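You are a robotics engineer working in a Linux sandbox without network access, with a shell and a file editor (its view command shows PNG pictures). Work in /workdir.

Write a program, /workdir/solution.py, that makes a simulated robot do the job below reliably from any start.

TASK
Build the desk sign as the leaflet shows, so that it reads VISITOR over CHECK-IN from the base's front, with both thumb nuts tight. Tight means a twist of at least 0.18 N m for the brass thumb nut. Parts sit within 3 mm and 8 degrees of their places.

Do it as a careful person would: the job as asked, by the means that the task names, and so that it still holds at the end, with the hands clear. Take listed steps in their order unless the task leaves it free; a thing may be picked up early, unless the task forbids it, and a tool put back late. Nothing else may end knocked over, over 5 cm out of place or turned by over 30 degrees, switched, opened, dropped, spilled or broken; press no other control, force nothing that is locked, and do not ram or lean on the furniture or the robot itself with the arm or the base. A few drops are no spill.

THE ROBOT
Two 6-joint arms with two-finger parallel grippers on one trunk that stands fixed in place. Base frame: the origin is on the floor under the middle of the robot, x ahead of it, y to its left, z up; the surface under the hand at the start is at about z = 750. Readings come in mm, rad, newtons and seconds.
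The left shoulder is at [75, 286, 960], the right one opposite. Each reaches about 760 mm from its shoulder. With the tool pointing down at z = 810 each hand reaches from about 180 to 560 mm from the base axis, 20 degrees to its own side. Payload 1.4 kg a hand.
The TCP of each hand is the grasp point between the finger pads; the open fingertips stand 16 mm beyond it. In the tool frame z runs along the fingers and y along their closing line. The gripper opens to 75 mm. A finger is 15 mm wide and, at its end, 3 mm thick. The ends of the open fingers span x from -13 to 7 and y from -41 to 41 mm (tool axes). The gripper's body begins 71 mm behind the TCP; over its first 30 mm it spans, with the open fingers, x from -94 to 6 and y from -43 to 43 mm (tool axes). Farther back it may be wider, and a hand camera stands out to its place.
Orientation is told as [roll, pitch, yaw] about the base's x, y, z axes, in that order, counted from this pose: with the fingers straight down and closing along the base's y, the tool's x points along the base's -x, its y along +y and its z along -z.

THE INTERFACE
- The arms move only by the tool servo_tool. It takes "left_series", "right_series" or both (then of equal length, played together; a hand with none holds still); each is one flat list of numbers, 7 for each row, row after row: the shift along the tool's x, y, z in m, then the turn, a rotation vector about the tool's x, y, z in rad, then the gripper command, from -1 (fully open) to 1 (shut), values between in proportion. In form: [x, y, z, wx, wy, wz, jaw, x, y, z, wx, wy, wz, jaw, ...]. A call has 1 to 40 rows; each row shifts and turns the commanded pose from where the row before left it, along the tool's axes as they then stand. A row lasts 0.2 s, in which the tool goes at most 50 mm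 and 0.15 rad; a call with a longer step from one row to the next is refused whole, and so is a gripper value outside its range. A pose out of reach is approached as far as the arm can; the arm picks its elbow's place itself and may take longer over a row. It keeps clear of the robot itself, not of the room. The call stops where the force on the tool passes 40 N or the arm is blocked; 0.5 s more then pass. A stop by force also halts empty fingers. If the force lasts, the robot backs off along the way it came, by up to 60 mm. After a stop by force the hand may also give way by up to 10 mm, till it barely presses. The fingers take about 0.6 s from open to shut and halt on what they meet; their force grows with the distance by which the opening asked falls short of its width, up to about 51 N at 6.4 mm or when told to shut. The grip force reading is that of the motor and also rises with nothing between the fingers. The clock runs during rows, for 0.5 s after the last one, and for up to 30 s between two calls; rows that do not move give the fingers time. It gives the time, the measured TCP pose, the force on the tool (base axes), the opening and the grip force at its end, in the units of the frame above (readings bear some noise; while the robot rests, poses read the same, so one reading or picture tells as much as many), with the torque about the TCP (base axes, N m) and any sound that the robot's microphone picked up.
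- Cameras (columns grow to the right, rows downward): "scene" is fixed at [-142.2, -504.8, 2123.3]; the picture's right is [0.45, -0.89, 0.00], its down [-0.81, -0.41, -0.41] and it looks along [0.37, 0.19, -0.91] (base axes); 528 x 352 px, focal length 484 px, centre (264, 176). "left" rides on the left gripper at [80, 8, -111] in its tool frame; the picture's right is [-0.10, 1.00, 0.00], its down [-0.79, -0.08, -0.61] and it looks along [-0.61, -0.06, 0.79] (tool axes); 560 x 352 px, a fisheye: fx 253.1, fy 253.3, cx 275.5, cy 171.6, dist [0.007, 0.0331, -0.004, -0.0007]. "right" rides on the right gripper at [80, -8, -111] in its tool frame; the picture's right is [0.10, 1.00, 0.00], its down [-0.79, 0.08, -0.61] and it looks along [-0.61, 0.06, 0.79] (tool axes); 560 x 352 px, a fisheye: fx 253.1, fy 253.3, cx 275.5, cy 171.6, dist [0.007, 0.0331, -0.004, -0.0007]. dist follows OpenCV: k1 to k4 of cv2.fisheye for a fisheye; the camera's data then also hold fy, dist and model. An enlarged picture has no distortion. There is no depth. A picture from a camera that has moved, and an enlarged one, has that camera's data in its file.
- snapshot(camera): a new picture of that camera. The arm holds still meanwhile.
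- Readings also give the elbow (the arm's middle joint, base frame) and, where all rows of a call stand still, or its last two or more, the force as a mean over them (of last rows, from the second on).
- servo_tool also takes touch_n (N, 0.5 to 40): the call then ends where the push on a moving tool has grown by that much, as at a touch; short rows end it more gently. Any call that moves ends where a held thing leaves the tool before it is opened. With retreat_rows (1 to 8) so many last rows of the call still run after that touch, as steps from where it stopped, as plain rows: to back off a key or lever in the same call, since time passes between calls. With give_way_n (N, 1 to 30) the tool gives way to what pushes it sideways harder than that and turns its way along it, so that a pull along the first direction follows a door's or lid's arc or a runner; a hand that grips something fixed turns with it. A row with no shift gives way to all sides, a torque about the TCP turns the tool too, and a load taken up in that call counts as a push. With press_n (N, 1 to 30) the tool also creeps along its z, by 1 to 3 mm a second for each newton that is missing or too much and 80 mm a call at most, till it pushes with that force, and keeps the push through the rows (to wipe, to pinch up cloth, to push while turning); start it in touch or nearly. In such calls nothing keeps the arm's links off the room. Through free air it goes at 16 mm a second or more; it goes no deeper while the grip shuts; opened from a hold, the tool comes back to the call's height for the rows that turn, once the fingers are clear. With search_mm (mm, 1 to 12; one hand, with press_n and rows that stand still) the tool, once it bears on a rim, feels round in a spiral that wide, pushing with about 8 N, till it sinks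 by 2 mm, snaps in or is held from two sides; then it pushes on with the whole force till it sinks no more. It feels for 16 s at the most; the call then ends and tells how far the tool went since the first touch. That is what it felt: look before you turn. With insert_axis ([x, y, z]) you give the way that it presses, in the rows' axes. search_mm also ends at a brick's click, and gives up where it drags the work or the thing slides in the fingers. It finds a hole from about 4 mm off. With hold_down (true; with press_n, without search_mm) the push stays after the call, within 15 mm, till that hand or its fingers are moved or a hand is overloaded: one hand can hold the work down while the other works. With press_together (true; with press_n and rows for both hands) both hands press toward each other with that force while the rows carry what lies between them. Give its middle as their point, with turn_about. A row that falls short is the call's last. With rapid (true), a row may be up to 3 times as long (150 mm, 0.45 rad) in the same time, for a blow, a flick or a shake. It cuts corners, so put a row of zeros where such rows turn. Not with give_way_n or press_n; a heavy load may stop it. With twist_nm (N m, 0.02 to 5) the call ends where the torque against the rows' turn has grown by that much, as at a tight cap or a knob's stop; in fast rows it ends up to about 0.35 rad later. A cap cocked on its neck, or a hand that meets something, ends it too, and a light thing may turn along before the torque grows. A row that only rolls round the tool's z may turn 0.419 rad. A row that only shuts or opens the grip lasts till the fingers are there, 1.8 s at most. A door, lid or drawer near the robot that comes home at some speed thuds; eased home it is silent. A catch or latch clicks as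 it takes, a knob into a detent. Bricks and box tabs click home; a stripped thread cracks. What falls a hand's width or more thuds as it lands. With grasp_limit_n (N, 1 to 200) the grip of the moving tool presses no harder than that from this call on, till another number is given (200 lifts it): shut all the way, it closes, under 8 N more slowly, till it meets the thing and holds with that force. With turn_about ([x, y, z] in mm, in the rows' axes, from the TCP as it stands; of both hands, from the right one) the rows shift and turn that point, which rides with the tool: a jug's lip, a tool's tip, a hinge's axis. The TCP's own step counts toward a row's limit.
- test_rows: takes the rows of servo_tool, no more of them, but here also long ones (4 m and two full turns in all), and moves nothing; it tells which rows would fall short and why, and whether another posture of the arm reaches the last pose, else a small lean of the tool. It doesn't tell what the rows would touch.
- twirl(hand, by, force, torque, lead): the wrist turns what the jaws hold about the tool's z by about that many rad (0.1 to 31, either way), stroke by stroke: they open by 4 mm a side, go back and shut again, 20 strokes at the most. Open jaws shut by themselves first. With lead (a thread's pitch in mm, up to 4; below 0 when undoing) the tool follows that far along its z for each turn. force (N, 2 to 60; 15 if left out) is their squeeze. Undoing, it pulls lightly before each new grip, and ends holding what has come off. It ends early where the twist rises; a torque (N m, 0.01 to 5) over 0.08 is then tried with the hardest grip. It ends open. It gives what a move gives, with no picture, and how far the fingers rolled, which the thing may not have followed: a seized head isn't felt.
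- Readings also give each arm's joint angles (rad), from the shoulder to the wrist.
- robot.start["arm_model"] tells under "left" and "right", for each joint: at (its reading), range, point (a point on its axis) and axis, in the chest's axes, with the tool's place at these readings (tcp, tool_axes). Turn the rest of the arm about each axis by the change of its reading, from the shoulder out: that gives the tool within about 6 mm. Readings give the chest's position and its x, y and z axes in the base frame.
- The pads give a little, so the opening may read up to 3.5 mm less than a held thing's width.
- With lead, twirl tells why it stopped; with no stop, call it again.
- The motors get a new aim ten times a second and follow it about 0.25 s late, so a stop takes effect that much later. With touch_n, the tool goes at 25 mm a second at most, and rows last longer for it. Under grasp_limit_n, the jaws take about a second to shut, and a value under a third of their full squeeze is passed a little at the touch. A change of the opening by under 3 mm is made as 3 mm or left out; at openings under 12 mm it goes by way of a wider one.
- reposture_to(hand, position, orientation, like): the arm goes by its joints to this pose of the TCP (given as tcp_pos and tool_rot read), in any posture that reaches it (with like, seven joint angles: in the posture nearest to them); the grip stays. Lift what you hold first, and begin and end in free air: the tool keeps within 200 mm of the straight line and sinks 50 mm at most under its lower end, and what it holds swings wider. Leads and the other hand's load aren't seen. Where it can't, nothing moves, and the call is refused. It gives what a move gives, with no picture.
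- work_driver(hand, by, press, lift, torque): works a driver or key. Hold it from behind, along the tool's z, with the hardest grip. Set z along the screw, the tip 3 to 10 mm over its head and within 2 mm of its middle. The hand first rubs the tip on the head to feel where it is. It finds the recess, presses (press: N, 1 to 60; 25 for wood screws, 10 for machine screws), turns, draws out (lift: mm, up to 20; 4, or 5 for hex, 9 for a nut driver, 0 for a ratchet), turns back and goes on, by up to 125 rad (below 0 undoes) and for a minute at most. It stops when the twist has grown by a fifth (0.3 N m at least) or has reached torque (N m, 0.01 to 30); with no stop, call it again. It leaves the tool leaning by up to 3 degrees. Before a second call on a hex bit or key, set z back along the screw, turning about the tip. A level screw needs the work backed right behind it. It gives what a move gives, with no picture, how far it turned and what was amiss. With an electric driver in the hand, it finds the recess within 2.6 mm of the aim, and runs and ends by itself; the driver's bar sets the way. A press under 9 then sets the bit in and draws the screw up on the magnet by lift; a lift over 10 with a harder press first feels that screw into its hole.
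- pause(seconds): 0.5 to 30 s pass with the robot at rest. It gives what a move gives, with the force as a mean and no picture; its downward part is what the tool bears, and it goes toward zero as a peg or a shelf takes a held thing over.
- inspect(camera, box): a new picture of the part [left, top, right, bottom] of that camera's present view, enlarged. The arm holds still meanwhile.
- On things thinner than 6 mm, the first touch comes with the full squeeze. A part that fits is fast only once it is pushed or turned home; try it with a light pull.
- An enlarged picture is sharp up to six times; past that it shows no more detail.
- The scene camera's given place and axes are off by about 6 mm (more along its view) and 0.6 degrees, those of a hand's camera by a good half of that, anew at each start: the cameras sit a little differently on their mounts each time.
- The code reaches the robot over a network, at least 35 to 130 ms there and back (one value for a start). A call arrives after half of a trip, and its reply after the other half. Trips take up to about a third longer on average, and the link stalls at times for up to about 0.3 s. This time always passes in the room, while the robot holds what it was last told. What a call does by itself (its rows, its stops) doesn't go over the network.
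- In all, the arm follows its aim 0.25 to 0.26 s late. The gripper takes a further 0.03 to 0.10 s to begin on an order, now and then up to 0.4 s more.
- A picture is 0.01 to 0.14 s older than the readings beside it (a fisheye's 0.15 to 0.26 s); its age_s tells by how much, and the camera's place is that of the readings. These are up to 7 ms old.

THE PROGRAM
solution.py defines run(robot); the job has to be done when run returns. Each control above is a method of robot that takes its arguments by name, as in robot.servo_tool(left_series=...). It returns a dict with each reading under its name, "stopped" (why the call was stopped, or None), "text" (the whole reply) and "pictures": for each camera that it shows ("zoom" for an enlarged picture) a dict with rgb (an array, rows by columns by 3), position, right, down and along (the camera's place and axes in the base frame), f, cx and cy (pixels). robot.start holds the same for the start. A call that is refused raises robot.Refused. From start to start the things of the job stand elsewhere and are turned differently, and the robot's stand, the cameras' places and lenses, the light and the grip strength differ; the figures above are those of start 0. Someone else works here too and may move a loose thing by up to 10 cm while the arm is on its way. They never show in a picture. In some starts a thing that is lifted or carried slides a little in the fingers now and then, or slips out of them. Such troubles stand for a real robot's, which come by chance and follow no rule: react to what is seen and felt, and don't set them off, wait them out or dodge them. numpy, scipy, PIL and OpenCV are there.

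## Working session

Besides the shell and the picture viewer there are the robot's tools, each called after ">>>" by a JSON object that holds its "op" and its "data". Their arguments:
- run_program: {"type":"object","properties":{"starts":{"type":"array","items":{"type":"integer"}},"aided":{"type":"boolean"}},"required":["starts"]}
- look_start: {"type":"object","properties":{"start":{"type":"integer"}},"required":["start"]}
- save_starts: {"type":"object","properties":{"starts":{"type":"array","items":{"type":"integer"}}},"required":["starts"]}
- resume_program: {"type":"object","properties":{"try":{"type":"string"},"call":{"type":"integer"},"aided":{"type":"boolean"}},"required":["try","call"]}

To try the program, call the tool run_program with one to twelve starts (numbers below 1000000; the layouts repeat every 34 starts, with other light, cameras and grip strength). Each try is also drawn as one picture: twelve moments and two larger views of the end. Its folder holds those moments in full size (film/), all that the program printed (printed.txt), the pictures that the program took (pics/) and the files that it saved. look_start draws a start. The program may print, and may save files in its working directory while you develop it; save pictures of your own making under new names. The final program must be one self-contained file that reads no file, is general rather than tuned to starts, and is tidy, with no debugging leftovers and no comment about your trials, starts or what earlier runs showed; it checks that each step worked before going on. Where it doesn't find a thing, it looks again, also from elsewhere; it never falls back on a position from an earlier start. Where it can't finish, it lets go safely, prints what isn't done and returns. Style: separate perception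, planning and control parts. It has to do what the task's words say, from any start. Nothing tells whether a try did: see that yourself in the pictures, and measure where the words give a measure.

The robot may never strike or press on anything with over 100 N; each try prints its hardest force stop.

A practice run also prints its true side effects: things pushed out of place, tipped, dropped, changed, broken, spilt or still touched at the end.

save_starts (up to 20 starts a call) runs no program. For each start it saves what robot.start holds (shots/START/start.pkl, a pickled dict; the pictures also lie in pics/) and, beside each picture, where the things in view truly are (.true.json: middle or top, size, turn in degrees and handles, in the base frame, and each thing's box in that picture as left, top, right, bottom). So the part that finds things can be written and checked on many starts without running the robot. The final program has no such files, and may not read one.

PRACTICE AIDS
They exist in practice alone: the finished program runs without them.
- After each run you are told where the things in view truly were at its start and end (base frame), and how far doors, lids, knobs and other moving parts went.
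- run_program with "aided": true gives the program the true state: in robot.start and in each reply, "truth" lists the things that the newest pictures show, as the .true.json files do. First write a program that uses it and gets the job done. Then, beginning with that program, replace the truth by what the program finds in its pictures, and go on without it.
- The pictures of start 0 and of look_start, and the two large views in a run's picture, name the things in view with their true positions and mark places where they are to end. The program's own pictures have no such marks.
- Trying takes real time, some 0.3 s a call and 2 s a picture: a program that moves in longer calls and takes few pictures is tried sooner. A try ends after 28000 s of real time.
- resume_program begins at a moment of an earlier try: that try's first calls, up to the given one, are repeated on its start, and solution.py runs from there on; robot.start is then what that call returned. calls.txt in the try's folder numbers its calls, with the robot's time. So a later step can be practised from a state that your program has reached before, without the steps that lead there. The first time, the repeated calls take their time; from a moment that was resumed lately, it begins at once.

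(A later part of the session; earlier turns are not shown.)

View /workdir/v/a.png

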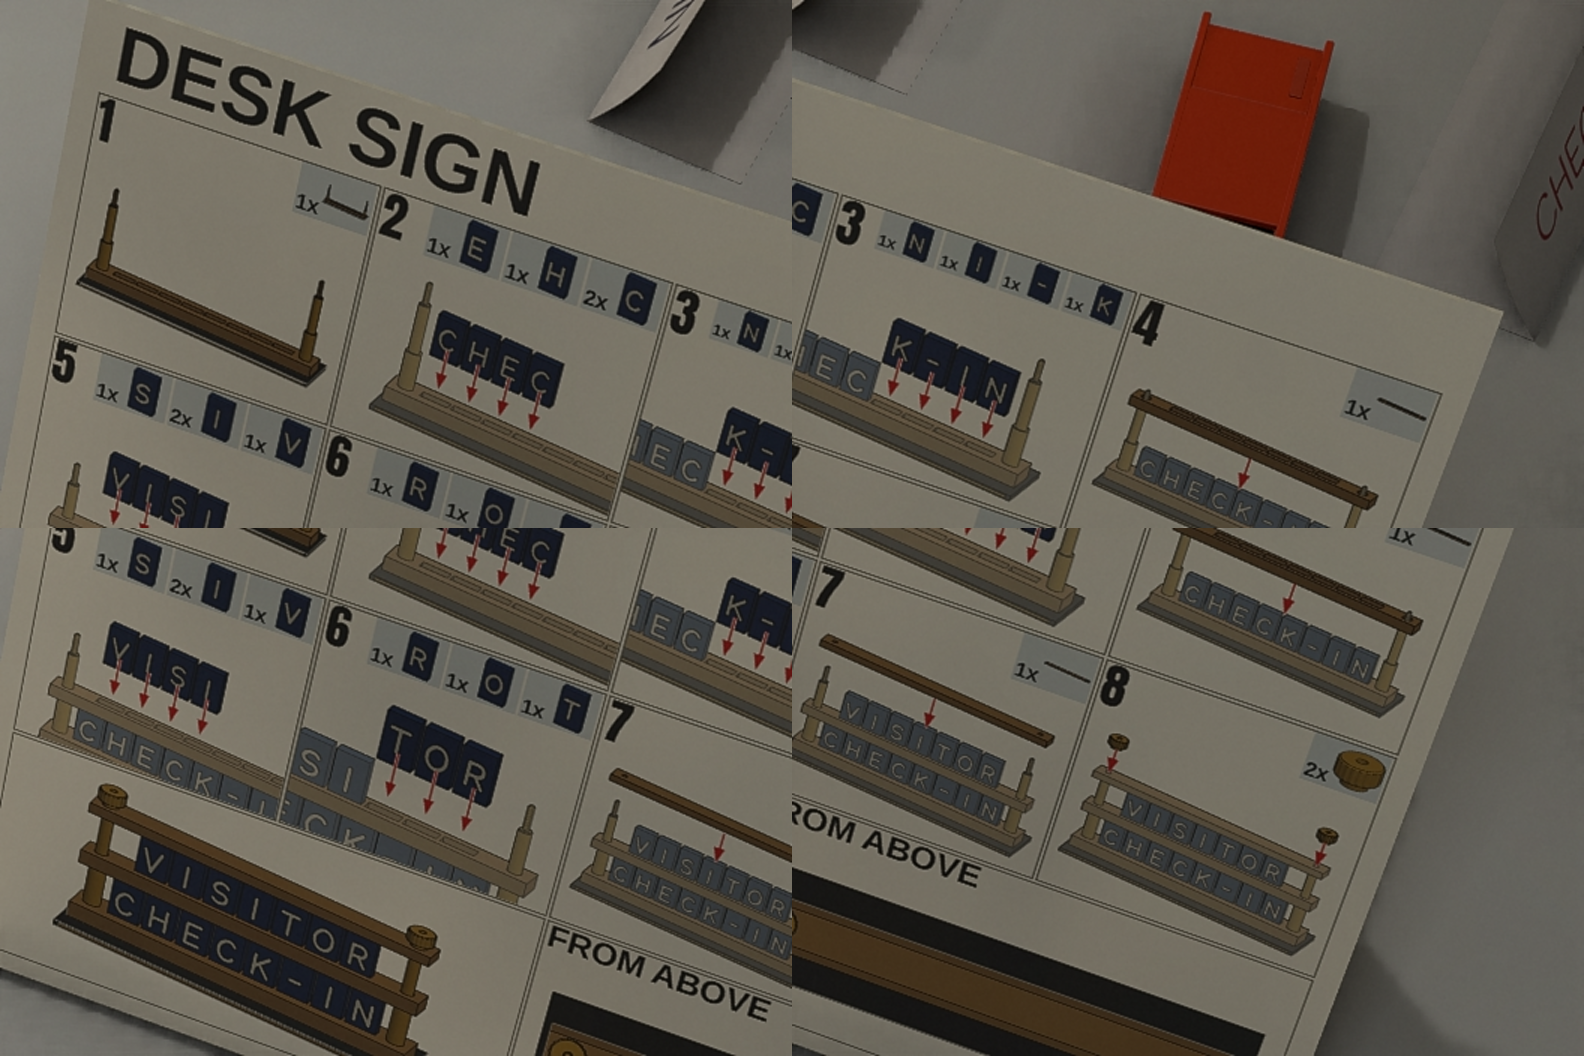

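View /workdir/v/b.png

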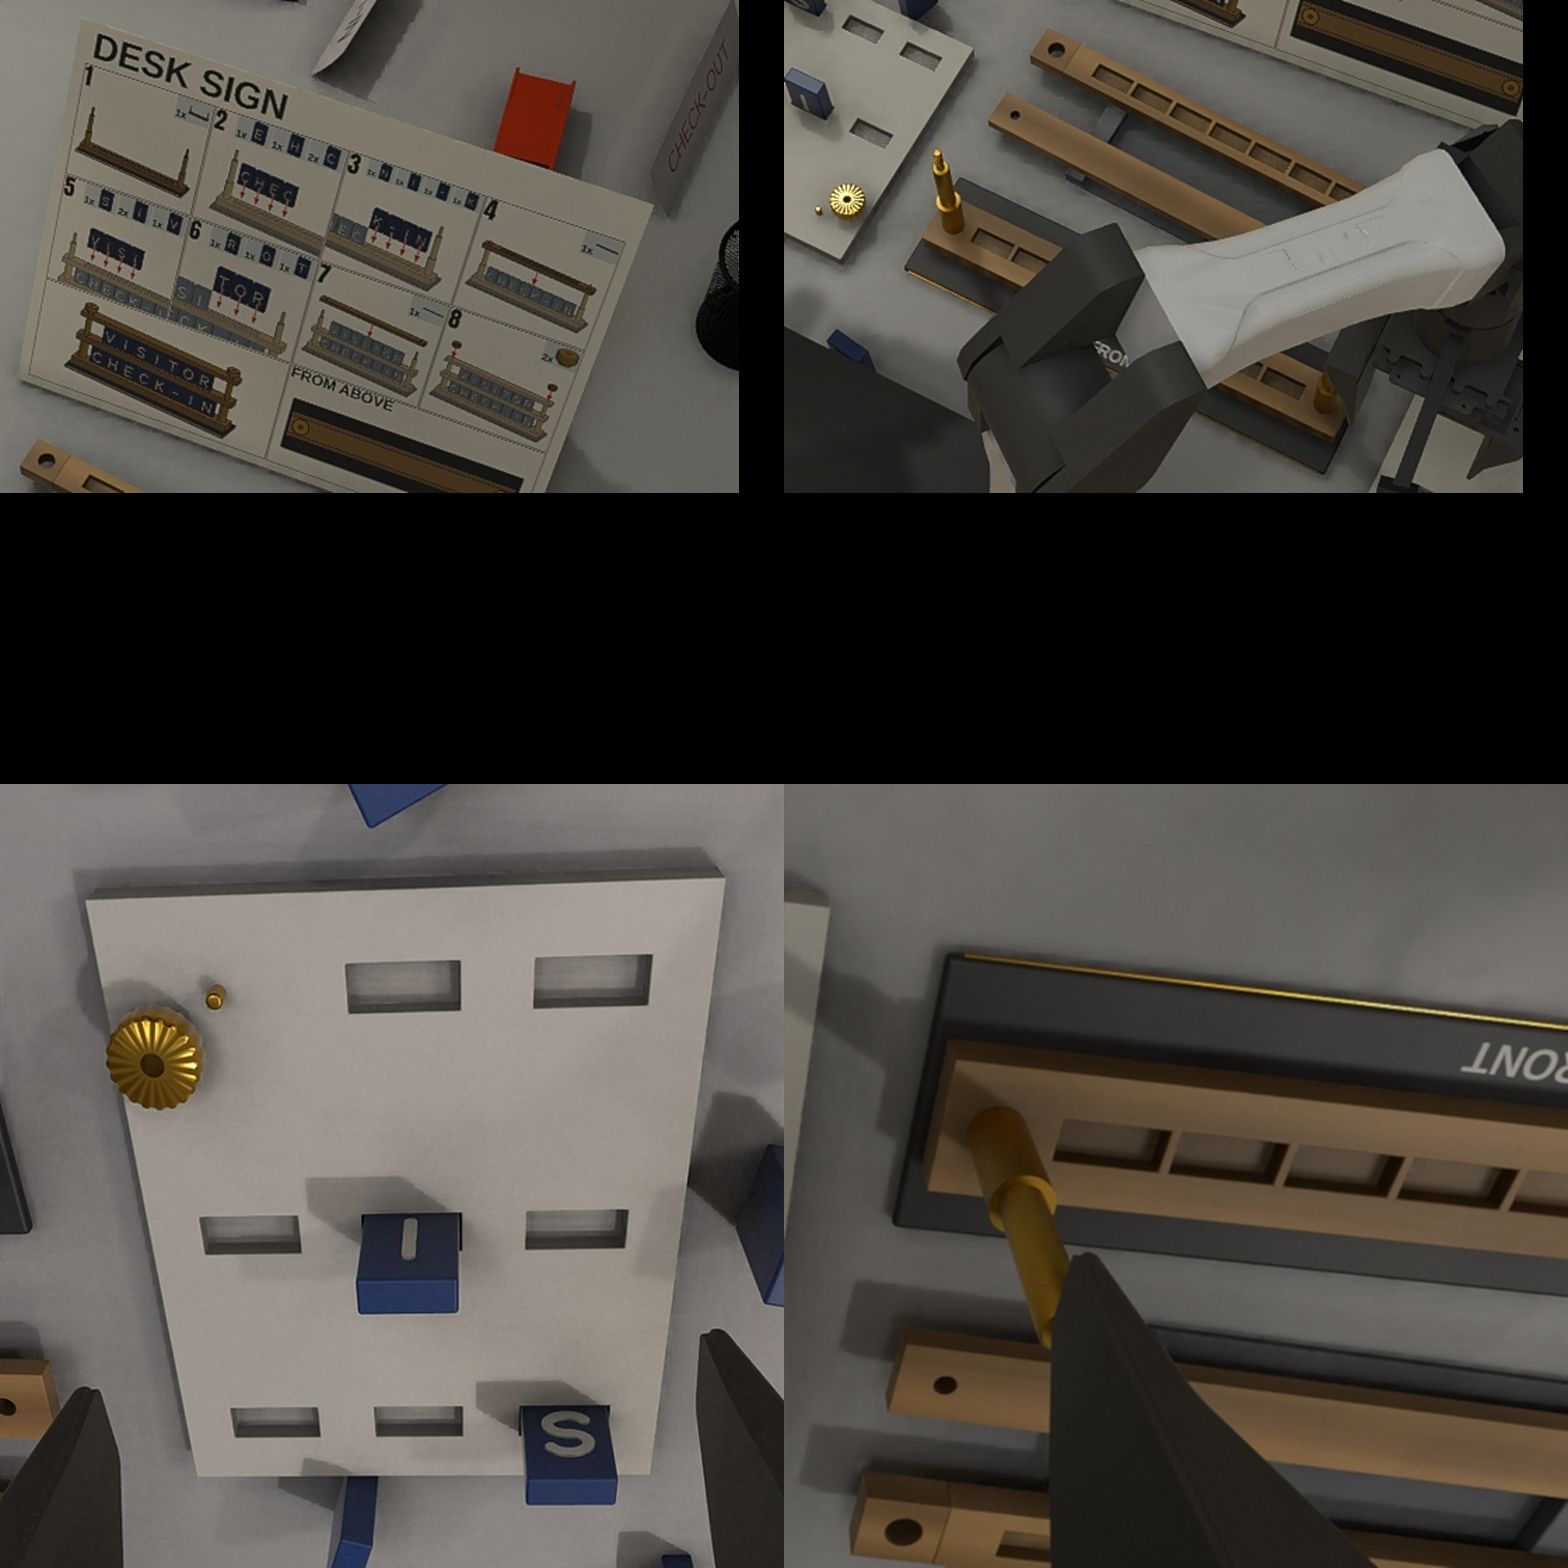

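```bash
cd /workdir; cat > tr.py <<'EOF'
import json,glob,pickle
def truth(s):
    out=[]
    for c in ['scene','left','right']:
        d=json.load(open(f'shots/{s}/pics/000_{c}.true.json'))
        for t in d['things']:
            if not any(o['name']==t['name'] and o['centre']==t['centre'] for o in out): out.append(t)
    return out
if __name__=='__main__':
  for s in range(34):
    T=truth(s); d=pickle.load(open(f'shots/{s}/start.pkl','rb'))
    print(s,len(T),'L',d['left_tcp_pos'],'R',d['right_tcp_pos'],'cam',d['pictures']['scene']['position'],d['pictures']['scene']['f'])
    print('    ',' '.join(f"{t['name'].replace('letter ','').replace(' tile','').replace(' rail','R')}({t['centre'][0]:.0f},{t['centre'][1]:.0f},{t['centre'][2]:.0f}|{t['yaw']:.0f}{'|T'+str(t['tilt']) if t['tilt'] else ''})" for t in T))
EOF
python3 tr.py
```

```text
0 16 L [264.2, 71.2, 997.8] R [251.2, -474.9, 971.0] cam [-142.2 -504.8 2123.3] 483.6
     slottedR(465,-249,771|-92) topR(403,-247,769|-92) c(186,-86,774|82) h(357,-541,779|-90) e(517,153,774|-179) c(271,-726,774|-159) k(562,-603,774|-175) dash(344,164,774|169) i(350,50,779|-90) n(153,-597,774|66) v(287,190,774|-121) i(432,-593,779|-90) s(425,102,779|-90) i(313,-691,774|169) t(218,56,774|-65) o(506,-478,774|-56)
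1 16 L [260.9, 462.7, 1025.3] R [264.3, -460.8, 971.5] cam [ 182.1  144.4 1917.2] 311.7
     slottedR(566,-200,771|-90) topR(504,-200,769|-90) c(317,134,774|112) h(449,-500,779|-90) e(592,69,774|-85) c(289,-284,774|-141) k(661,-454,774|-179) dash(276,36,774|118) i(450,100,779|-90) n(278,-498,774|-106) v(401,201,764|180|T70) i(524,-552,779|-90) s(525,152,779|-90) i(273,-642,774|-148) t(363,254,774|-98) o(606,-459,774|64)
2 16 L [256.0, 96.7, 1009.0] R [245.8, -484.2, 971.3] cam [ -31.8 -546.5 2131. ] 483.6
     slottedR(515,-266,771|-89) topR(453,-267,769|-89) c(420,186,774|-167) h(396,-547,779|-96) e(610,36,774|16) c(253,-541,774|59) k(589,-628,774|-43) dash(198,128,774|129) i(400,50,779|-90) n(264,-318,774|-53) v(283,-113,774|-158) i(465,-606,779|-96) s(475,102,779|-90) i(346,-636,774|172) t(235,-79,774|67) o(539,-583,774|106)
3 16 L [296.4, 153.0, 997.8] R [270.9, -457.2, 970.1] cam [ 216.5 -100.  1844.1] 483.6
     slottedR(567,-183,771|-92) topR(505,-181,769|-92) c(415,267,774|15) h(444,-484,779|-93) e(574,14,774|18) c(255,-279,774|32) k(665,-505,774|-71) dash(375,152,779|-90) i(450,100,779|-90) n(309,-289,774|-24) v(309,-102,774|-150) i(516,-540,779|-93) s(525,152,779|-90) i(437,-634,774|-39) t(254,-143,774|178) o(546,-378,774|-164)
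4 16 L [304.9, 132.1, 974.0] R [274.8, -447.4, 971.8] cam [ 157.5 -451.8 1807.8] 365.2
     slottedR(528,-176,771|95) topR(454,-200,769|-90) c(196,117,774|150) h(399,-500,779|-90) e(578,148,774|143) c(416,-623,774|4) k(599,-567,774|90) dash(419,229,774|-14) i(400,100,779|-90) n(201,-407,774|159) v(194,-79,774|132) i(474,-552,779|-90) s(475,152,779|-90) i(213,-340,774|167) t(265,-159,774|-108) o(557,-433,774|80)
5 16 L [252.7, 104.8, 1018.2] R [274.2, -449.0, 970.9] cam [ 149.2 -266.3 1805. ] 472.7
     slottedR(516,-150,771|-90) topR(454,-150,769|-90) c(244,169,774|-66) h(400,-449,779|-93) e(584,92,774|25) c(243,-409,774|-49) k(516,-410,774|-56) dash(217,88,774|69) i(400,150,779|-90) n(267,-95,774|-80) v(356,311,774|-171) i(472,-504,779|-93) s(475,202,779|-90) i(239,-220,774|-13) t(256,23,774|-75) o(532,-356,774|85)
6 16 L [296.9, 149.3, 973.6] R [259.8, -463.8, 971.2] cam [ -72.7 -422.3 2122.4] 483.6
     slottedR(466,-200,771|-90) topR(404,-200,769|-90) c(213,135,774|-4) h(349,-500,779|-90) e(496,26,774|-67) c(319,-612,774|14) k(517,-536,774|166) dash(211,51,774|29) i(350,100,779|-90) n(368,-611,774|39) v(243,255,774|94) i(424,-552,779|-90) s(425,152,779|-90) i(349,-552,779|-90) t(222,-250,774|147) o(493,-414,774|-163)
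7 16 L [319.2, 100.0, 974.2] R [255.0, -471.2, 1007.3] cam [ 151.9 -505.8 1781.9] 330.0
     slottedR(567,-248,771|-86) topR(505,-252,769|-86) c(292,73,774|-154) h(440,-537,779|-90) e(597,15,774|81) c(327,-307,774|-155) k(627,-487,774|-5) dash(295,-26,774|81) i(455,58,779|-93) n(406,-669,774|-37) v(380,62,779|-93) i(515,-588,779|-90) s(532,107,779|-93) i(310,-670,774|-70) t(285,-239,774|165) o(572,-551,774|-122)
8 16 L [312.2, 111.9, 973.6] R [256.1, -474.9, 1023.8] cam [-260.3  941.8 2064.5] 483.6
     slottedR(516,-245,771|-87) topR(454,-247,769|-87) c(351,216,774|77) h(399,-550,779|-90) e(596,130,774|80) c(225,-521,774|-137) k(438,-450,774|-150) dash(235,-144,774|143) i(400,50,779|-90) n(229,-637,774|-39) v(231,-241,774|-61) i(474,-602,779|-90) s(475,102,779|-90) i(251,-439,774|-144) t(263,-191,774|140) o(619,-654,774|-124)
9 16 L [302.8, 136.9, 974.0] R [259.3, -461.9, 971.5] cam [ -64.6 -465.3 2126.6] 483.6
     slottedR(466,-200,771|-90) topR(404,-200,769|-90) c(282,274,774|21) h(335,-487,779|-94) e(539,38,774|34) c(187,-597,774|127) k(660,-476,774|49) dash(275,152,779|-90) i(350,100,779|-90) n(172,-495,774|-53) v(191,132,774|75) i(406,-545,779|-94) s(425,152,779|-90) i(200,-326,765|18|T90) t(350,48,779|-90) o(480,-598,774|88)
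10 16 L [303.5, 139.1, 972.7] R [264.1, -463.5, 970.5] cam [ 211.1  -87.3 1822.5] 477.0
     slottedR(567,-215,771|-89) topR(505,-216,769|-89) c(274,98,774|-43) h(449,-500,779|-90) e(521,-20,756|-17|T90) c(248,-481,774|-151) k(660,-427,774|73) dash(432,236,774|130) i(450,100,779|-90) n(466,-631,774|-48) v(276,-15,774|123) i(524,-552,779|-90) s(525,152,779|-90) i(257,-273,774|-72) t(426,195,774|175) o(667,-494,774|-109)
11 16 L [290.7, 161.2, 972.6] R [285.6, -421.6, 970.9] cam [  52.6  -64.4 1845.2] 483.6
     slottedR(517,-84,771|-85) topR(455,-89,769|-85) c(266,387,774|8) h(399,-400,779|-90) e(578,139,774|-61) c(350,-542,774|90) k(541,-440,774|91) dash(217,244,774|-150) i(400,200,779|-90) n(276,-288,774|-130) v(234,83,774|10) i(474,-452,779|-90) s(475,252,779|-90) i(399,-452,779|-90) t(400,148,779|-90) o(658,-378,774|122)
12 16 L [297.6, 150.0, 993.8] R [271.0, -451.6, 971.6] cam [   58.3 -1131.9  1152.1] 445.6
     slottedR(466,-185,771|-89) topR(404,-185,769|-89) c(300,1,774|-154) h(349,-500,779|-90) e(555,165,774|-61) c(304,-390,765|166|T90) k(512,-452,774|-115) dash(196,-182,774|-77) i(331,123,779|-87) n(153,-471,774|-104) v(198,-27,774|-79) i(424,-552,779|-90) s(403,178,779|-87) i(237,-668,774|89) t(245,-173,774|-74) o(525,-556,774|87)
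13 16 L [336.6, 210.0, 972.7] R [279.4, -440.4, 971.9] cam [ 118.5  -33.1 1832.8] 483.6
     slottedR(516,-150,771|-90) topR(454,-150,769|-90) c(263,228,774|31) h(399,-450,779|-90) e(540,207,774|120) c(262,-288,774|-91) k(590,-536,774|-99) dash(418,273,774|-40) i(400,150,779|-90) n(399,-398,779|-90) v(270,-24,774|25) i(474,-502,779|-90) s(475,202,779|-90) i(231,-437,774|-170) t(268,-80,774|-41) o(646,-373,774|32)
14 16 L [316.4, 101.0, 974.1] R [247.4, -483.4, 971.1] cam [ -73.4 -381.7 2178.5] 483.6
     slottedR(466,-250,771|-89) topR(404,-250,769|-89) c(350,102,779|-90) h(349,-550,779|-90) e(492,15,774|-125) c(149,-537,774|145) k(458,-669,774|153) dash(206,134,774|-123) i(350,50,779|-90) n(179,-488,774|-15) v(268,215,774|91) i(424,-602,779|-90) s(425,102,779|-90) i(203,-248,774|0) t(308,204,774|-129) o(494,-620,774|142)
15 16 L [324.3, 227.7, 972.7] R [289.2, -418.6, 1001.8] cam [ -98.  -464.8 2127.9] 456.7
     slottedR(466,-150,771|-90) topR(404,-150,769|-90) c(350,202,779|-90) h(349,-450,779|-90) e(544,281,774|146) c(196,-354,756|-116|T90) k(410,-348,774|29) dash(308,303,774|-4) i(350,150,779|-90) n(349,-398,779|-90) v(199,57,774|-25) i(424,-502,779|-90) s(425,202,779|-90) i(280,-600,774|-98) t(350,98,779|-90) o(485,-367,774|-167)
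16 16 L [307.8, 250.7, 1005.0] R [298.6, -407.3, 1000.7] cam [ 118.   -14.1 1850.9] 483.6
     slottedR(515,-99,771|-88) topR(453,-101,769|-88) c(221,26,774|-47) h(399,-400,779|-90) e(532,303,774|-177) c(376,-299,774|158) k(601,-399,774|94) dash(378,343,774|-83) i(400,200,779|-90) n(199,-501,774|153) v(258,-53,774|-14) i(474,-452,779|-90) s(475,252,779|-90) i(413,-510,774|-146) t(400,148,779|-90) o(629,-486,774|0)
17 16 L [293.2, 156.2, 973.5] R [279.6, -437.2, 990.7] cam [  75.9 -252.5 1839.1] 411.9
     slottedR(516,-155,771|-90) topR(454,-155,769|-90) c(342,279,774|128) h(396,-459,779|-92) e(616,206,774|-140) c(358,-629,774|0) k(528,-366,774|-92) dash(327,327,774|125) i(400,150,779|-90) n(254,-611,774|69) v(210,-71,774|105) i(470,-513,779|-92) s(475,202,779|-90) i(216,-548,774|-149) t(400,98,779|-90) o(564,-498,774|7)
18 16 L [289.9, 166.8, 999.6] R [275.2, -447.2, 970.8] cam [ 169.9  -71.8 1858.8] 483.6
     slottedR(565,-199,771|-87) topR(503,-202,769|-87) c(450,152,779|-90) h(449,-500,779|-90) e(495,228,774|-21) c(302,-526,774|168) k(610,-558,774|89) dash(340,-211,774|96) i(450,100,779|-90) n(283,-329,774|40) v(333,48,774|158) i(524,-552,779|-90) s(525,152,779|-90) i(441,-400,774|177) t(304,-55,774|100) o(674,-580,774|-95)
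19 16 L [248.2, 109.1, 1021.6] R [279.5, -440.4, 972.6] cam [  278.4 -1064.7  1105. ] 469.6
     slottedR(466,-150,771|-90) topR(404,-150,769|-90) c(192,124,756|-99|T90) h(329,-437,779|-92) e(472,86,774|-146) c(229,-198,774|126) k(558,-459,774|-125) dash(204,81,774|-155) i(350,150,779|-90) n(317,-600,774|163) v(294,275,774|-169) i(402,-491,779|-92) s(425,202,779|-90) i(159,-489,774|-104) t(251,307,774|70) o(473,-349,774|153)
20 16 L [319.4, 235.5, 972.6] R [279.6, -434.2, 968.8] cam [  36.   -14.1 1780.8] 483.6
     slottedR(516,-146,771|-93) topR(454,-143,769|-93) c(405,267,774|22) h(399,-450,779|-90) e(618,128,774|-145) c(210,-446,774|-178) k(550,-518,774|-162) dash(237,233,774|49) i(400,150,779|-90) n(243,-208,774|121) v(196,1,774|-49) i(474,-502,779|-90) s(475,202,779|-90) i(414,-352,774|-32) t(209,-119,774|46) o(512,-341,774|174)
21 16 L [263.9, 75.3, 997.5] R [254.7, -475.5, 1017.6] cam [ 182.  -105.6 1828. ] 426.4
     slottedR(516,-250,771|-90) topR(454,-250,769|-90) c(238,49,774|-110) h(399,-550,779|-90) e(555,18,774|93) c(241,-478,774|131) k(651,-496,774|-14) dash(264,-8,774|39) i(400,50,779|-90) n(399,-498,779|-90) v(220,117,774|-160) i(474,-602,779|-90) s(475,102,779|-90) i(225,-542,774|77) t(237,-300,774|-98) o(420,-663,774|79)
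22 16 L [295.0, 157.8, 973.6] R [270.7, -458.3, 970.6] cam [ 173.9   64.7 1799.5] 439.0
     slottedR(566,-229,771|-93) topR(504,-227,769|-93) c(276,-77,774|-92) h(449,-500,779|-90) e(546,217,774|180) c(272,-227,774|-85) k(591,-557,774|161) dash(267,-10,774|-167) i(450,100,779|-90) n(469,-646,774|8) v(423,216,774|70) i(524,-552,779|-90) s(525,152,779|-90) i(448,-402,774|14) t(253,133,774|99) o(563,-612,774|-137)
23 16 L [320.3, 277.3, 972.2] R [292.0, -410.5, 971.2] cam [  75.7   12.8 1810.5] 483.6
     slottedR(516,-100,771|-90) topR(454,-100,769|-90) c(354,347,774|-10) h(399,-400,779|-90) e(581,161,774|8) c(266,-485,774|-36) k(553,-357,774|-93) dash(383,300,774|149) i(400,200,779|-90) n(399,-348,779|-90) v(240,171,774|115) i(474,-452,779|-90) s(475,252,779|-90) i(403,-523,774|-135) t(279,-124,774|-118) o(623,-404,774|-53)
24 16 L [306.8, 126.4, 973.8] R [254.1, -476.1, 1024.4] cam [  37.5 -290.7 2166.9] 483.6
     slottedR(566,-250,771|-90) topR(504,-250,769|-90) c(394,178,774|146) h(449,-550,779|-90) e(524,155,774|65) c(369,-713,774|76) k(521,-446,774|12) dash(375,102,779|-90) i(450,50,779|-90) n(304,-543,774|41) v(329,-307,774|-41) i(524,-602,779|-90) s(525,102,779|-90) i(307,-645,774|90) t(319,-143,774|114) o(576,-487,774|132)
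25 16 L [312.1, 121.2, 973.2] R [270.1, -451.2, 1003.2] cam [   9.9 -472.9 2134.2] 483.6
     slottedR(532,-174,771|-94) topR(470,-170,769|-94) c(295,-82,774|90) h(399,-500,779|-90) e(430,218,774|129) c(267,-614,774|-92) k(549,-374,774|37) dash(262,190,774|172) i(400,100,779|-90) n(272,-312,774|113) v(250,-3,774|-13) i(474,-552,779|-90) s(475,152,779|-90) i(204,-443,774|-156) t(362,271,774|166) o(593,-492,774|70)
26 16 L [258.0, 83.3, 1001.1] R [244.2, -484.6, 971.2] cam [ 126.6 -166.2 1817.5] 447.8
     slottedR(516,-250,771|-90) topR(454,-250,769|-90) c(223,113,774|163) h(405,-541,779|-86) e(614,46,774|136) c(256,-189,774|-150) k(521,-660,774|69) dash(409,159,774|65) i(400,50,779|-90) n(257,-343,774|109) v(221,-243,774|65) i(483,-588,779|-86) s(475,102,779|-90) i(373,-706,774|-43) t(258,-52,774|45) o(608,-626,774|-8)
27 16 L [304.1, 132.0, 973.1] R [253.5, -474.0, 971.3] cam [ 123.3 -289.  1853.6] 417.6
     slottedR(466,-254,771|-92) topR(404,-253,769|-92) c(209,100,774|-123) h(347,-562,779|-90) e(589,42,774|-120) c(184,-661,774|-30) k(517,-486,774|-135) dash(349,168,774|5) i(350,50,779|-90) n(215,-266,774|-115) v(206,11,774|81) i(422,-615,779|-90) s(425,102,779|-90) i(170,-493,774|27) t(349,-2,779|-90) o(392,-684,774|-102)
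28 16 L [259.9, 84.4, 995.7] R [305.8, -301.4, 991.6] cam [  70.5 -467.1 1805.6] 450.6
     slottedR(466,-200,771|-90) topR(404,-200,769|-90) c(178,234,774|-137) h(349,-500,779|-90) e(401,-8,774|-18) c(226,-199,774|-138) k(484,-594,774|-26) dash(229,-126,774|-162) i(349,100,779|-90) n(201,-333,774|29) v(179,24,774|-169) i(424,-552,779|-90) s(424,152,779|-90) i(309,-614,774|-15) t(356,5,774|171) o(496,-462,774|96)
29 16 L [300.3, 142.1, 972.7] R [267.7, -452.8, 971.3] cam [-139.9 -897.8 1167.6] 443.1
     slottedR(466,-200,771|-90) topR(404,-200,769|-90) c(355,225,774|-43) h(349,-500,779|-90) e(562,44,774|-24) c(162,-508,774|117) k(468,-480,774|-61) dash(199,229,774|-168) i(349,100,779|-90) n(222,-182,774|70) v(224,69,774|-75) i(424,-552,779|-90) s(424,152,779|-90) i(186,-322,774|85) t(195,-18,774|-38) o(408,-397,774|4)
30 16 L [305.0, 137.4, 973.1] R [265.1, -458.5, 970.7] cam [ 270.4 -541.2 1774. ] 308.3
     slottedR(566,-200,771|-90) topR(504,-200,769|-90) c(450,152,779|-90) h(458,-491,779|-91) e(604,137,774|-19) c(309,-547,774|175) k(534,-441,779|-91) dash(405,195,774|6) i(450,100,779|-90) n(415,-647,774|88) v(311,-61,774|3) i(532,-545,779|-91) s(525,152,779|-90) i(263,-225,774|-106) t(322,170,774|-50) o(605,-565,774|5)
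31 16 L [338.0, 205.3, 973.5] R [293.2, -416.6, 1017.3] cam [  76.9  811.9 1083.3] 461.1
     slottedR(478,-75,771|95) topR(404,-100,769|-90) c(357,304,774|-178) h(349,-400,779|-90) e(580,151,774|48) c(191,-243,774|-177) k(486,-502,774|168) dash(185,324,756|-44|T90) i(350,200,779|-90) n(303,-515,774|156) v(221,137,774|-114) i(424,-452,779|-90) s(425,252,779|-90) i(187,-57,774|135) t(309,319,774|-16) o(464,-274,774|19)
32 16 L [284.2, 424.6, 968.7] R [232.1, -494.3, 972.6] cam [ 126.4 -193.5 1971.7] 408.2
     slottedR(566,-300,771|-90) topR(504,-300,769|-90) c(291,10,774|-152) h(449,-600,779|-90) e(635,-52,774|35) c(272,-377,774|142) k(577,-544,774|23) dash(313,-314,774|39) i(449,0,779|-90) n(323,-593,774|-108) v(339,-98,774|117) i(524,-652,779|-90) s(525,52,779|-90) i(248,-661,774|35) t(407,110,774|89) o(690,-668,774|-82)
33 16 L [269.5, 449.9, 968.3] R [255.4, -476.1, 971.7] cam [   6.    55.9 1910.4] 483.6
     slottedR(515,-250,771|-93) topR(453,-247,769|-93) c(391,87,779|-86) h(399,-550,779|-90) e(533,86,774|-9) c(192,-431,774|-143) k(548,-618,774|-84) dash(369,176,774|86) i(395,35,779|-86) n(182,-617,774|86) v(215,27,774|-170) i(474,-602,779|-90) s(466,92,779|-86) i(240,-439,774|-26) t(398,-17,779|-86) o(588,-581,774|-45)
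```

View /workdir/runs/003_start0/film.png

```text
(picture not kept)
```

```bash
cd /workdir; python3 - <<'EOF'
from tr import *
import numpy as np
for s in range(34):
    T=truth(s); d=pickle.load(open(f'shots/{s}/start.pkl','rb'))
    am=d['arm_model']
    far=[]
    for t in T[2:]:
        c=np.array(t['centre'][:2]); r=min(np.linalg.norm(c-[60,300]),np.linalg.norm(c-[60,-300]))
        if r>545 or r<190: far.append(f"{t['name'].split()[-2]}:{r:.0f}")
    print(s,d['chest position'],am['left']['point'][0],am['right']['point'][0],{k:round(float(d['pictures']['right'][k]),1) for k in ['f','fy','cx','cy']},far)
EOF
cat > solution.py <<'EOF'
import numpy as np, time, os, sys
from scipy.spatial.transform import Rotation as Rot
def run(robot):
    print(os.getcwd(), os.listdir('.'), os.cpu_count(), os.path.exists('/workdir/tr.py'))
    t0=time.time(); a=np.random.rand(1000,1000); a@a; print('mm',time.time()-t0)
    def go(rows,tag,**kw):
        t0=time.time()
        r=robot.servo_tool(right_series=[float(x) for row in rows for x in row],**kw)
        print(tag,r['t'],r['right_tcp_pos'],r['right_tool_rot'],r['right_wrist_force'],r['right_moment'],r['right_finger_gap'],r['right_joint angles'],r['stopped'],list(r.get('pictures',{})),round(time.time()-t0,2))
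        return r
    z=[0,0,0,0,0,0,-1]
    r=go([z],'zero'); print(r['text']); print(r.keys())
    for i in range(3): go([z],'zero')
    for i in range(10): go([[0.001,0,0,0,0,0,-1]],'x+1')
    for i in range(12): go([[-0.001,0,0,0,0,0,-1]],'x-1')
    for i in range(10): go([[0,0.001,0,0,0,0,-1]],'y+1')
    for i in range(12): go([[0,-0.001,0,0,0,0,-1]],'y-1')
    for i in range(10): go([[0,0,0.001,0,0,0,-1]],'z+1')
    for i in range(14): go([[0,0,-0.001,0,0,0,-1]],'z-1')
    for i in range(10): go([[0,0,0,0,0,0.005,-1]],'wz+')
    for i in range(14): go([[0,0,0,0,0,-0.005,-1]],'wz-')
    for i in range(2):
        go([[0,-0.03,0,0,0,0,-1]]*3,'y-90'); go([z]*3,'zero')
        go([[0,0.03,0,0,0,0,-1]]*3,'y+90'); go([z]*3,'zero')
        go([[-0.03,0,0,0,0,0,-1]]*3,'x-90'); go([z]*3,'zero')
        go([[0.03,0,0,0,0,0,-1]]*3,'x+90'); go([z]*3,'zero')
        go([[0,0,-0.03,0,0,0,-1]]*3,'z-90'); go([z]*3,'zero')
        go([[0,0,0.03,0,0,0,-1]]*3,'z+90'); go([z]*3,'zero')
    t0=time.time(); r=robot.snapshot(camera='right'); print(r['text'],r.keys(),time.time()-t0)
    r=robot.test_rows(right_series=[-0.5,0,0,0,0,0,-1]); print(r)
EOF
```

```text
0 [0.2, -0.0, 960.0] [60.0, 300.0, -40.9] [60.0, -300.0, -40.9] {'f': 253.1, 'fy': 253.3, 'cx': 275.5, 'cy': 171.6} ['k:586']
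1 [-0.2, 0.1, 959.9] [60.0, 300.0, -40.9] [60.0, -300.0, -40.9] {'f': 253.1, 'fy': 253.3, 'cx': 275.5, 'cy': 171.6} ['e:580', 'k:620', 'o:569']
2 [-0.2, 0.1, 960.0] [60.0, 300.0, -40.9] [60.0, -300.0, -40.9] {'f': 253.1, 'fy': 253.3, 'cx': 275.5, 'cy': 171.6} ['e:610', 'k:622', 'o:556']
3 [-0.0, 0.0, 960.1] [60.0, 300.0, -40.9] [60.0, -300.0, -40.9] {'f': 253.1, 'fy': 253.3, 'cx': 275.5, 'cy': 171.6} ['e:588', 'k:639']
4 [-0.1, -0.0, 960.1] [60.0, 300.0, -40.9] [60.0, -300.0, -40.9] {'f': 253.1, 'fy': 253.3, 'cx': 275.5, 'cy': 171.6} ['k:602', 'n:177', 'i:158']
5 [0.2, 0.0, 959.9] [60.0, 300.0, -40.9] [60.0, -300.0, -40.9] {'f': 253.1, 'fy': 253.3, 'cx': 275.5, 'cy': 171.6} ['e:564']
6 [0.1, 0.1, 960.1] [60.0, 300.0, -40.9] [60.0, -300.0, -40.9] {'f': 253.1, 'fy': 253.3, 'cx': 275.5, 'cy': 171.6} ['v:188', 't:170']
7 [0.1, 0.0, 960.0] [60.0, 300.0, -40.9] [60.0, -300.0, -40.9] {'f': 253.1, 'fy': 253.3, 'cx': 275.5, 'cy': 171.6} ['e:608', 'k:597', 'o:570']
8 [0.1, 0.0, 960.0] [60.0, 300.0, -40.9] [60.0, -300.0, -40.9] {'f': 253.1, 'fy': 253.3, 'cx': 275.5, 'cy': 171.6} ['e:562', 'v:181', 'o:662']
9 [-0.2, -0.1, 959.9] [60.0, 300.0, -40.9] [60.0, -300.0, -40.9] {'f': 253.1, 'fy': 253.3, 'cx': 275.5, 'cy': 171.6} ['e:546', 'k:625', 'i:142']
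10 [0.2, -0.0, 960.0] [60.0, 300.0, -40.9] [60.0, -300.0, -40.9] {'f': 253.1, 'fy': 253.3, 'cx': 275.5, 'cy': 171.6} ['k:613', 'o:637']
11 [0.1, -0.0, 959.9] [60.0, 300.0, -40.9] [60.0, -300.0, -40.9] {'f': 253.1, 'fy': 253.3, 'cx': 275.5, 'cy': 171.6} ['dash:167', 'o:603']
12 [-0.1, -0.1, 960.0] [60.0, 300.0, -40.9] [60.0, -300.0, -40.9] {'f': 253.1, 'fy': 253.3, 'cx': 275.5, 'cy': 171.6} ['dash:180']
13 [-0.0, 0.1, 960.0] [60.0, 300.0, -40.9] [60.0, -300.0, -40.9] {'f': 253.1, 'fy': 253.3, 'cx': 275.5, 'cy': 171.6} ['k:580', 'o:591']
14 [0.3, -0.0, 959.9] [60.0, 300.0, -40.9] [60.0, -300.0, -40.9] {'f': 253.1, 'fy': 253.3, 'cx': 275.5, 'cy': 171.6} ['i:152']
15 [0.0, 0.2, 960.0] [60.0, 300.0, -40.9] [60.0, -300.0, -40.9] {'f': 253.1, 'fy': 253.3, 'cx': 275.5, 'cy': 171.6} ['c:146']
16 [0.2, -0.0, 959.9] [60.0, 300.0, -40.9] [60.0, -300.0, -40.9] {'f': 253.1, 'fy': 253.3, 'cx': 275.5, 'cy': 171.6} ['k:550', 'o:599']
17 [-0.0, 0.1, 960.0] [60.0, 300.0, -40.9] [60.0, -300.0, -40.9] {'f': 253.1, 'fy': 253.3, 'cx': 275.5, 'cy': 171.6} ['e:564']
18 [0.1, -0.1, 960.0] [60.0, 300.0, -40.9] [60.0, -300.0, -40.9] {'f': 253.1, 'fy': 253.3, 'cx': 275.5, 'cy': 171.6} ['k:608', 'o:675']
19 [0.1, -0.0, 960.0] [60.0, 300.0, -40.9] [60.0, -300.0, -40.9] {'f': 253.1, 'fy': 253.3, 'cx': 275.5, 'cy': 171.6} []
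20 [0.1, -0.0, 959.9] [60.0, 300.0, -40.9] [60.0, -300.0, -40.9] {'f': 253.1, 'fy': 253.3, 'cx': 275.5, 'cy': 171.6} ['e:584', 'dash:189']
21 [-0.2, -0.1, 960.0] [60.0, 300.0, -40.9] [60.0, -300.0, -40.9] {'f': 253.1, 'fy': 253.3, 'cx': 275.5, 'cy': 171.6} ['e:570', 'k:623', 't:177']
22 [-0.0, 0.1, 959.8] [60.0, 300.0, -40.9] [60.0, -300.0, -40.9] {'f': 253.1, 'fy': 253.3, 'cx': 275.5, 'cy': 171.6} ['k:590', 'o:592']
23 [-0.2, -0.0, 959.9] [60.0, 300.0, -40.9] [60.0, -300.0, -40.9] {'f': 253.1, 'fy': 253.3, 'cx': 275.5, 'cy': 171.6} ['o:573']
24 [0.2, 0.1, 960.1] [60.0, 300.0, -40.9] [60.0, -300.0, -40.9] {'f': 253.1, 'fy': 253.3, 'cx': 275.5, 'cy': 171.6} ['i:554', 'o:549']
25 [0.1, -0.0, 960.1] [60.0, 300.0, -40.9] [60.0, -300.0, -40.9] {'f': 253.1, 'fy': 253.3, 'cx': 275.5, 'cy': 171.6} ['o:567']
26 [0.1, -0.1, 959.7] [60.0, 300.0, -40.9] [60.0, -300.0, -40.9] {'f': 253.1, 'fy': 253.3, 'cx': 275.5, 'cy': 171.6} ['e:609', 'k:585', 'v:171', 'o:638']
27 [0.0, 0.0, 959.9] [60.0, 300.0, -40.9] [60.0, -300.0, -40.9] {'f': 253.1, 'fy': 253.3, 'cx': 275.5, 'cy': 171.6} ['e:589', 'n:159']
28 [-0.0, 0.1, 960.1] [60.0, 300.0, -40.9] [60.0, -300.0, -40.9] {'f': 253.1, 'fy': 253.3, 'cx': 275.5, 'cy': 171.6} ['c:135', 'n:145']
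29 [-0.2, 0.1, 960.0] [60.0, 300.0, -40.9] [60.0, -300.0, -40.9] {'f': 253.1, 'fy': 253.3, 'cx': 275.5, 'cy': 171.6} ['e:564', 'dash:156', 'i:128']
30 [0.1, 0.0, 960.0] [60.0, 300.0, -40.9] [60.0, -300.0, -40.9] {'f': 253.1, 'fy': 253.3, 'cx': 275.5, 'cy': 171.6} ['e:568', 'o:606']
31 [0.0, -0.1, 960.0] [60.0, 300.0, -40.9] [60.0, -300.0, -40.9] {'f': 253.1, 'fy': 253.3, 'cx': 275.5, 'cy': 171.6} ['c:143', 'dash:127']
32 [0.1, 0.1, 960.1] [60.0, 300.0, -40.9] [60.0, -300.0, -40.9] {'f': 253.1, 'fy': 253.3, 'cx': 275.5, 'cy': 171.6} ['e:626', 'k:572', 'i:582', 'o:730']
33 [-0.1, 0.1, 960.0] [60.0, 300.0, -40.9] [60.0, -300.0, -40.9] {'f': 253.1, 'fy': 253.3, 'cx': 275.5, 'cy': 171.6} ['c:186', 'k:582', 'o:598']
```

>>> {"op": "run_program", "data": {"starts": [0]}}

```text
start 0: the program ran to its end; ended at 101 s after 122 calls; force stops 0; side effects: none; picture: runs/004_start0/film.png
truly, at the start (base frame, mm): slotted rail middle [465.0, -249.0, 771.0], turned -92.0 degrees; top rail middle [403.0, -247.0, 769.0], turned -92.0 degrees; letter c tile middle [186.0, -86.0, 774.0], turned 82.0 degrees; letter h tile middle [357.0, -541.0, 779.0], turned -90.0 degrees; letter e tile middle [517.0, 153.0, 774.0], turned -179.0 degrees; letter c tile middle [271.0, -726.0, 774.0], turned -159.0 degrees; letter k tile middle [562.0, -603.0, 774.0], turned -175.0 degrees; dash tile middle [344.0, 164.0, 774.0], turned 169.0 degrees; letter i tile middle [350.0, 50.0, 779.0], turned -90.0 degrees; letter n tile middle [153.0, -597.0, 774.0], turned 66.0 degrees; letter v tile middle [287.0, 190.0, 774.0], turned -121.0 degrees; letter i tile middle [432.0, -593.0, 779.0], turned -90.0 degrees; letter s tile middle [425.0, 102.0, 779.0], turned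 -90.0 degrees; letter i tile middle [313.0, -691.0, 774.0], turned 169.0 degrees; letter t tile middle [218.0, 56.0, 774.0], turned -65.0 degrees; letter o tile middle [506.0, -478.0, 774.0], turned -56.0 degrees
truly, at the end (base frame, mm): slotted rail middle [465.0, -249.0, 771.0], turned -92.0 degrees; top rail middle [403.0, -247.0, 769.0], turned -92.0 degrees; letter c tile middle [186.0, -86.0, 774.0], turned 82.0 degrees; letter h tile middle [357.0, -541.0, 779.0], turned -90.0 degrees; letter e tile middle [517.0, 153.0, 774.0], turned -179.0 degrees; letter c tile middle [271.0, -726.0, 774.0], turned -159.0 degrees; letter k tile middle [562.0, -603.0, 774.0], turned -175.0 degrees; dash tile middle [344.0, 164.0, 774.0], turned 169.0 degrees; letter i tile middle [350.0, 50.0, 779.0], turned -90.0 degrees; letter n tile middle [153.0, -597.0, 774.0], turned 66.0 degrees; letter v tile middle [287.0, 190.0, 774.0], turned -121.0 degrees; letter i tile middle [432.0, -593.0, 779.0], turned -90.0 degrees; letter s tile middle [425.0, 102.0, 779.0], turned -90.0 degrees; letter i tile middle [313.0, -691.0, 774.0], turned 169.0 degrees; letter t tile middle [218.0, 56.0, 774.0], turned -65.0 degrees; letter o tile middle [506.0, -478.0, 774.0], turned -56.0 degrees
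.007, 0.01] [3.4, -1.3, 1.8] [0.06, 0.06, -0.04] 75.0 [-0.628, 0.11, 0.0, 1.85, 1.183, 1.58, -0.637] None [] 0.76
y-90 88.0 [256.0, -563.6, 944.1] [-0.021, -0.004, -0.01] [-2.3, 4.2, -2.7] [0.02, -0.01, -0.04] 75.0 [-0.827, 0.316, 0.0, 1.6, 1.208, 1.583, -0.817] None [] 1.04
zero 89.2 [253.9, -563.1, 944.5] [-0.01, 0.005, 0.005] [-4.0, 6.3, -2.6] [-0.05, -0.02, -0.04] 75.0 [-0.829, 0.319, 0.0, 1.595, 1.223, 1.583, -0.834] None [] 0.69
y+90 90.3 [252.2, -479.8, 943.4] [0.007, 0.023, 0.035] [2.9, -3.5, 1.4] [-0.01, 0.03, 0.11] 75.0 [-0.642, 0.122, 0.0, 1.845, 1.196, 1.58, -0.677] None [] 0.88
zero 91.5 [253.1, -478.9, 941.8] [0.003, 0.019, 0.016] [3.5, -4.3, 3.0] [0.0, 0.02, 0.07] 75.0 [-0.639, 0.122, 0.0, 1.852, 1.187, 1.58, -0.654] None [] 0.86
x-90 92.6 [342.8, -478.1, 942.3] [-0.014, -0.011, 0.028] [-4.5, 1.5, -2.4] [-0.03, 0.02, 0.06] 75.0 [-0.492, 0.372, 0.0, 1.529, 1.223, 1.578, -0.52] None [] 0.89
zero 93.8 [340.0, -475.4, 942.8] [-0.007, 0.003, 0.016] [-7.5, 3.4, -2.6] [-0.04, -0.03, 0.07] 75.0 [-0.492, 0.375, 0.0, 1.525, 1.241, 1.578, -0.508] None [] 1.02
x+90 95.0 [254.2, -473.5, 943.1] [0.007, 0.026, -0.008] [3.2, -1.8, 1.9] [0.07, 0.0, -0.04] 75.0 [-0.625, 0.122, 0.0, 1.848, 1.197, 1.58, -0.616] None [] 0.78
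zero 96.1 [255.3, -475.4, 941.8] [0.002, 0.019, 0.007] [4.1, -1.7, 1.4] [0.0, 0.09, -0.05] 75.0 [-0.627, 0.12, 0.0, 1.854, 1.185, 1.58, -0.634] None [] 0.72
z-90 97.3 [260.5, -479.1, 1024.8] [-0.016, -0.007, 0.007] [1.3, 0.5, -1.9] [-0.01, -0.05, -0.04] 75.0 [-0.627, 0.117, 0.0, 1.522, 1.487, 1.58, -0.634] None [] 0.69
zero 98.4 [253.4, -474.3, 1026.7] [0.005, 0.023, 0.007] [-0.3, 2.4, -3.2] [-0.04, -0.05, -0.03] 75.0 [-0.627, 0.117, 0.0, 1.52, 1.525, 1.58, -0.634] None [] 0.64
z+90 99.6 [248.7, -472.1, 946.7] [0.014, 0.035, 0.007] [3.1, -0.4, 1.1] [-0.03, 0.03, -0.03] 75.0 [-0.63, 0.108, 0.0, 1.85, 1.22, 1.58, -0.637] None [] 1.12
zero 100.7 [254.8, -476.4, 944.8] [-0.005, 0.009, 0.007] [2.7, -2.3, 1.8] [0.06, 0.02, -0.02] 75.0 [-0.63, 0.108, 0.0, 1.854, 1.185, 1.58, -0.637] None [] 0.79
taken dict_keys(['stopped', 'text', 'taken', 'pictures']) 1.2275357246398926
{'stopped': None, 'text': 'right hand would fall short: row 1 (row 1: joint 4 at its end (1 is at the shoulder); short by 301.0 mm and 0.0 rad; no clear posture reaches the last pose from here)', 'right hand would fall short': 'row 1 (row 1: joint 4 at its end (1 is at the shoulder); short by 301.0 mm and 0.0 rad; no clear posture reaches the last pose from here)', 'pictures': {}}
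```

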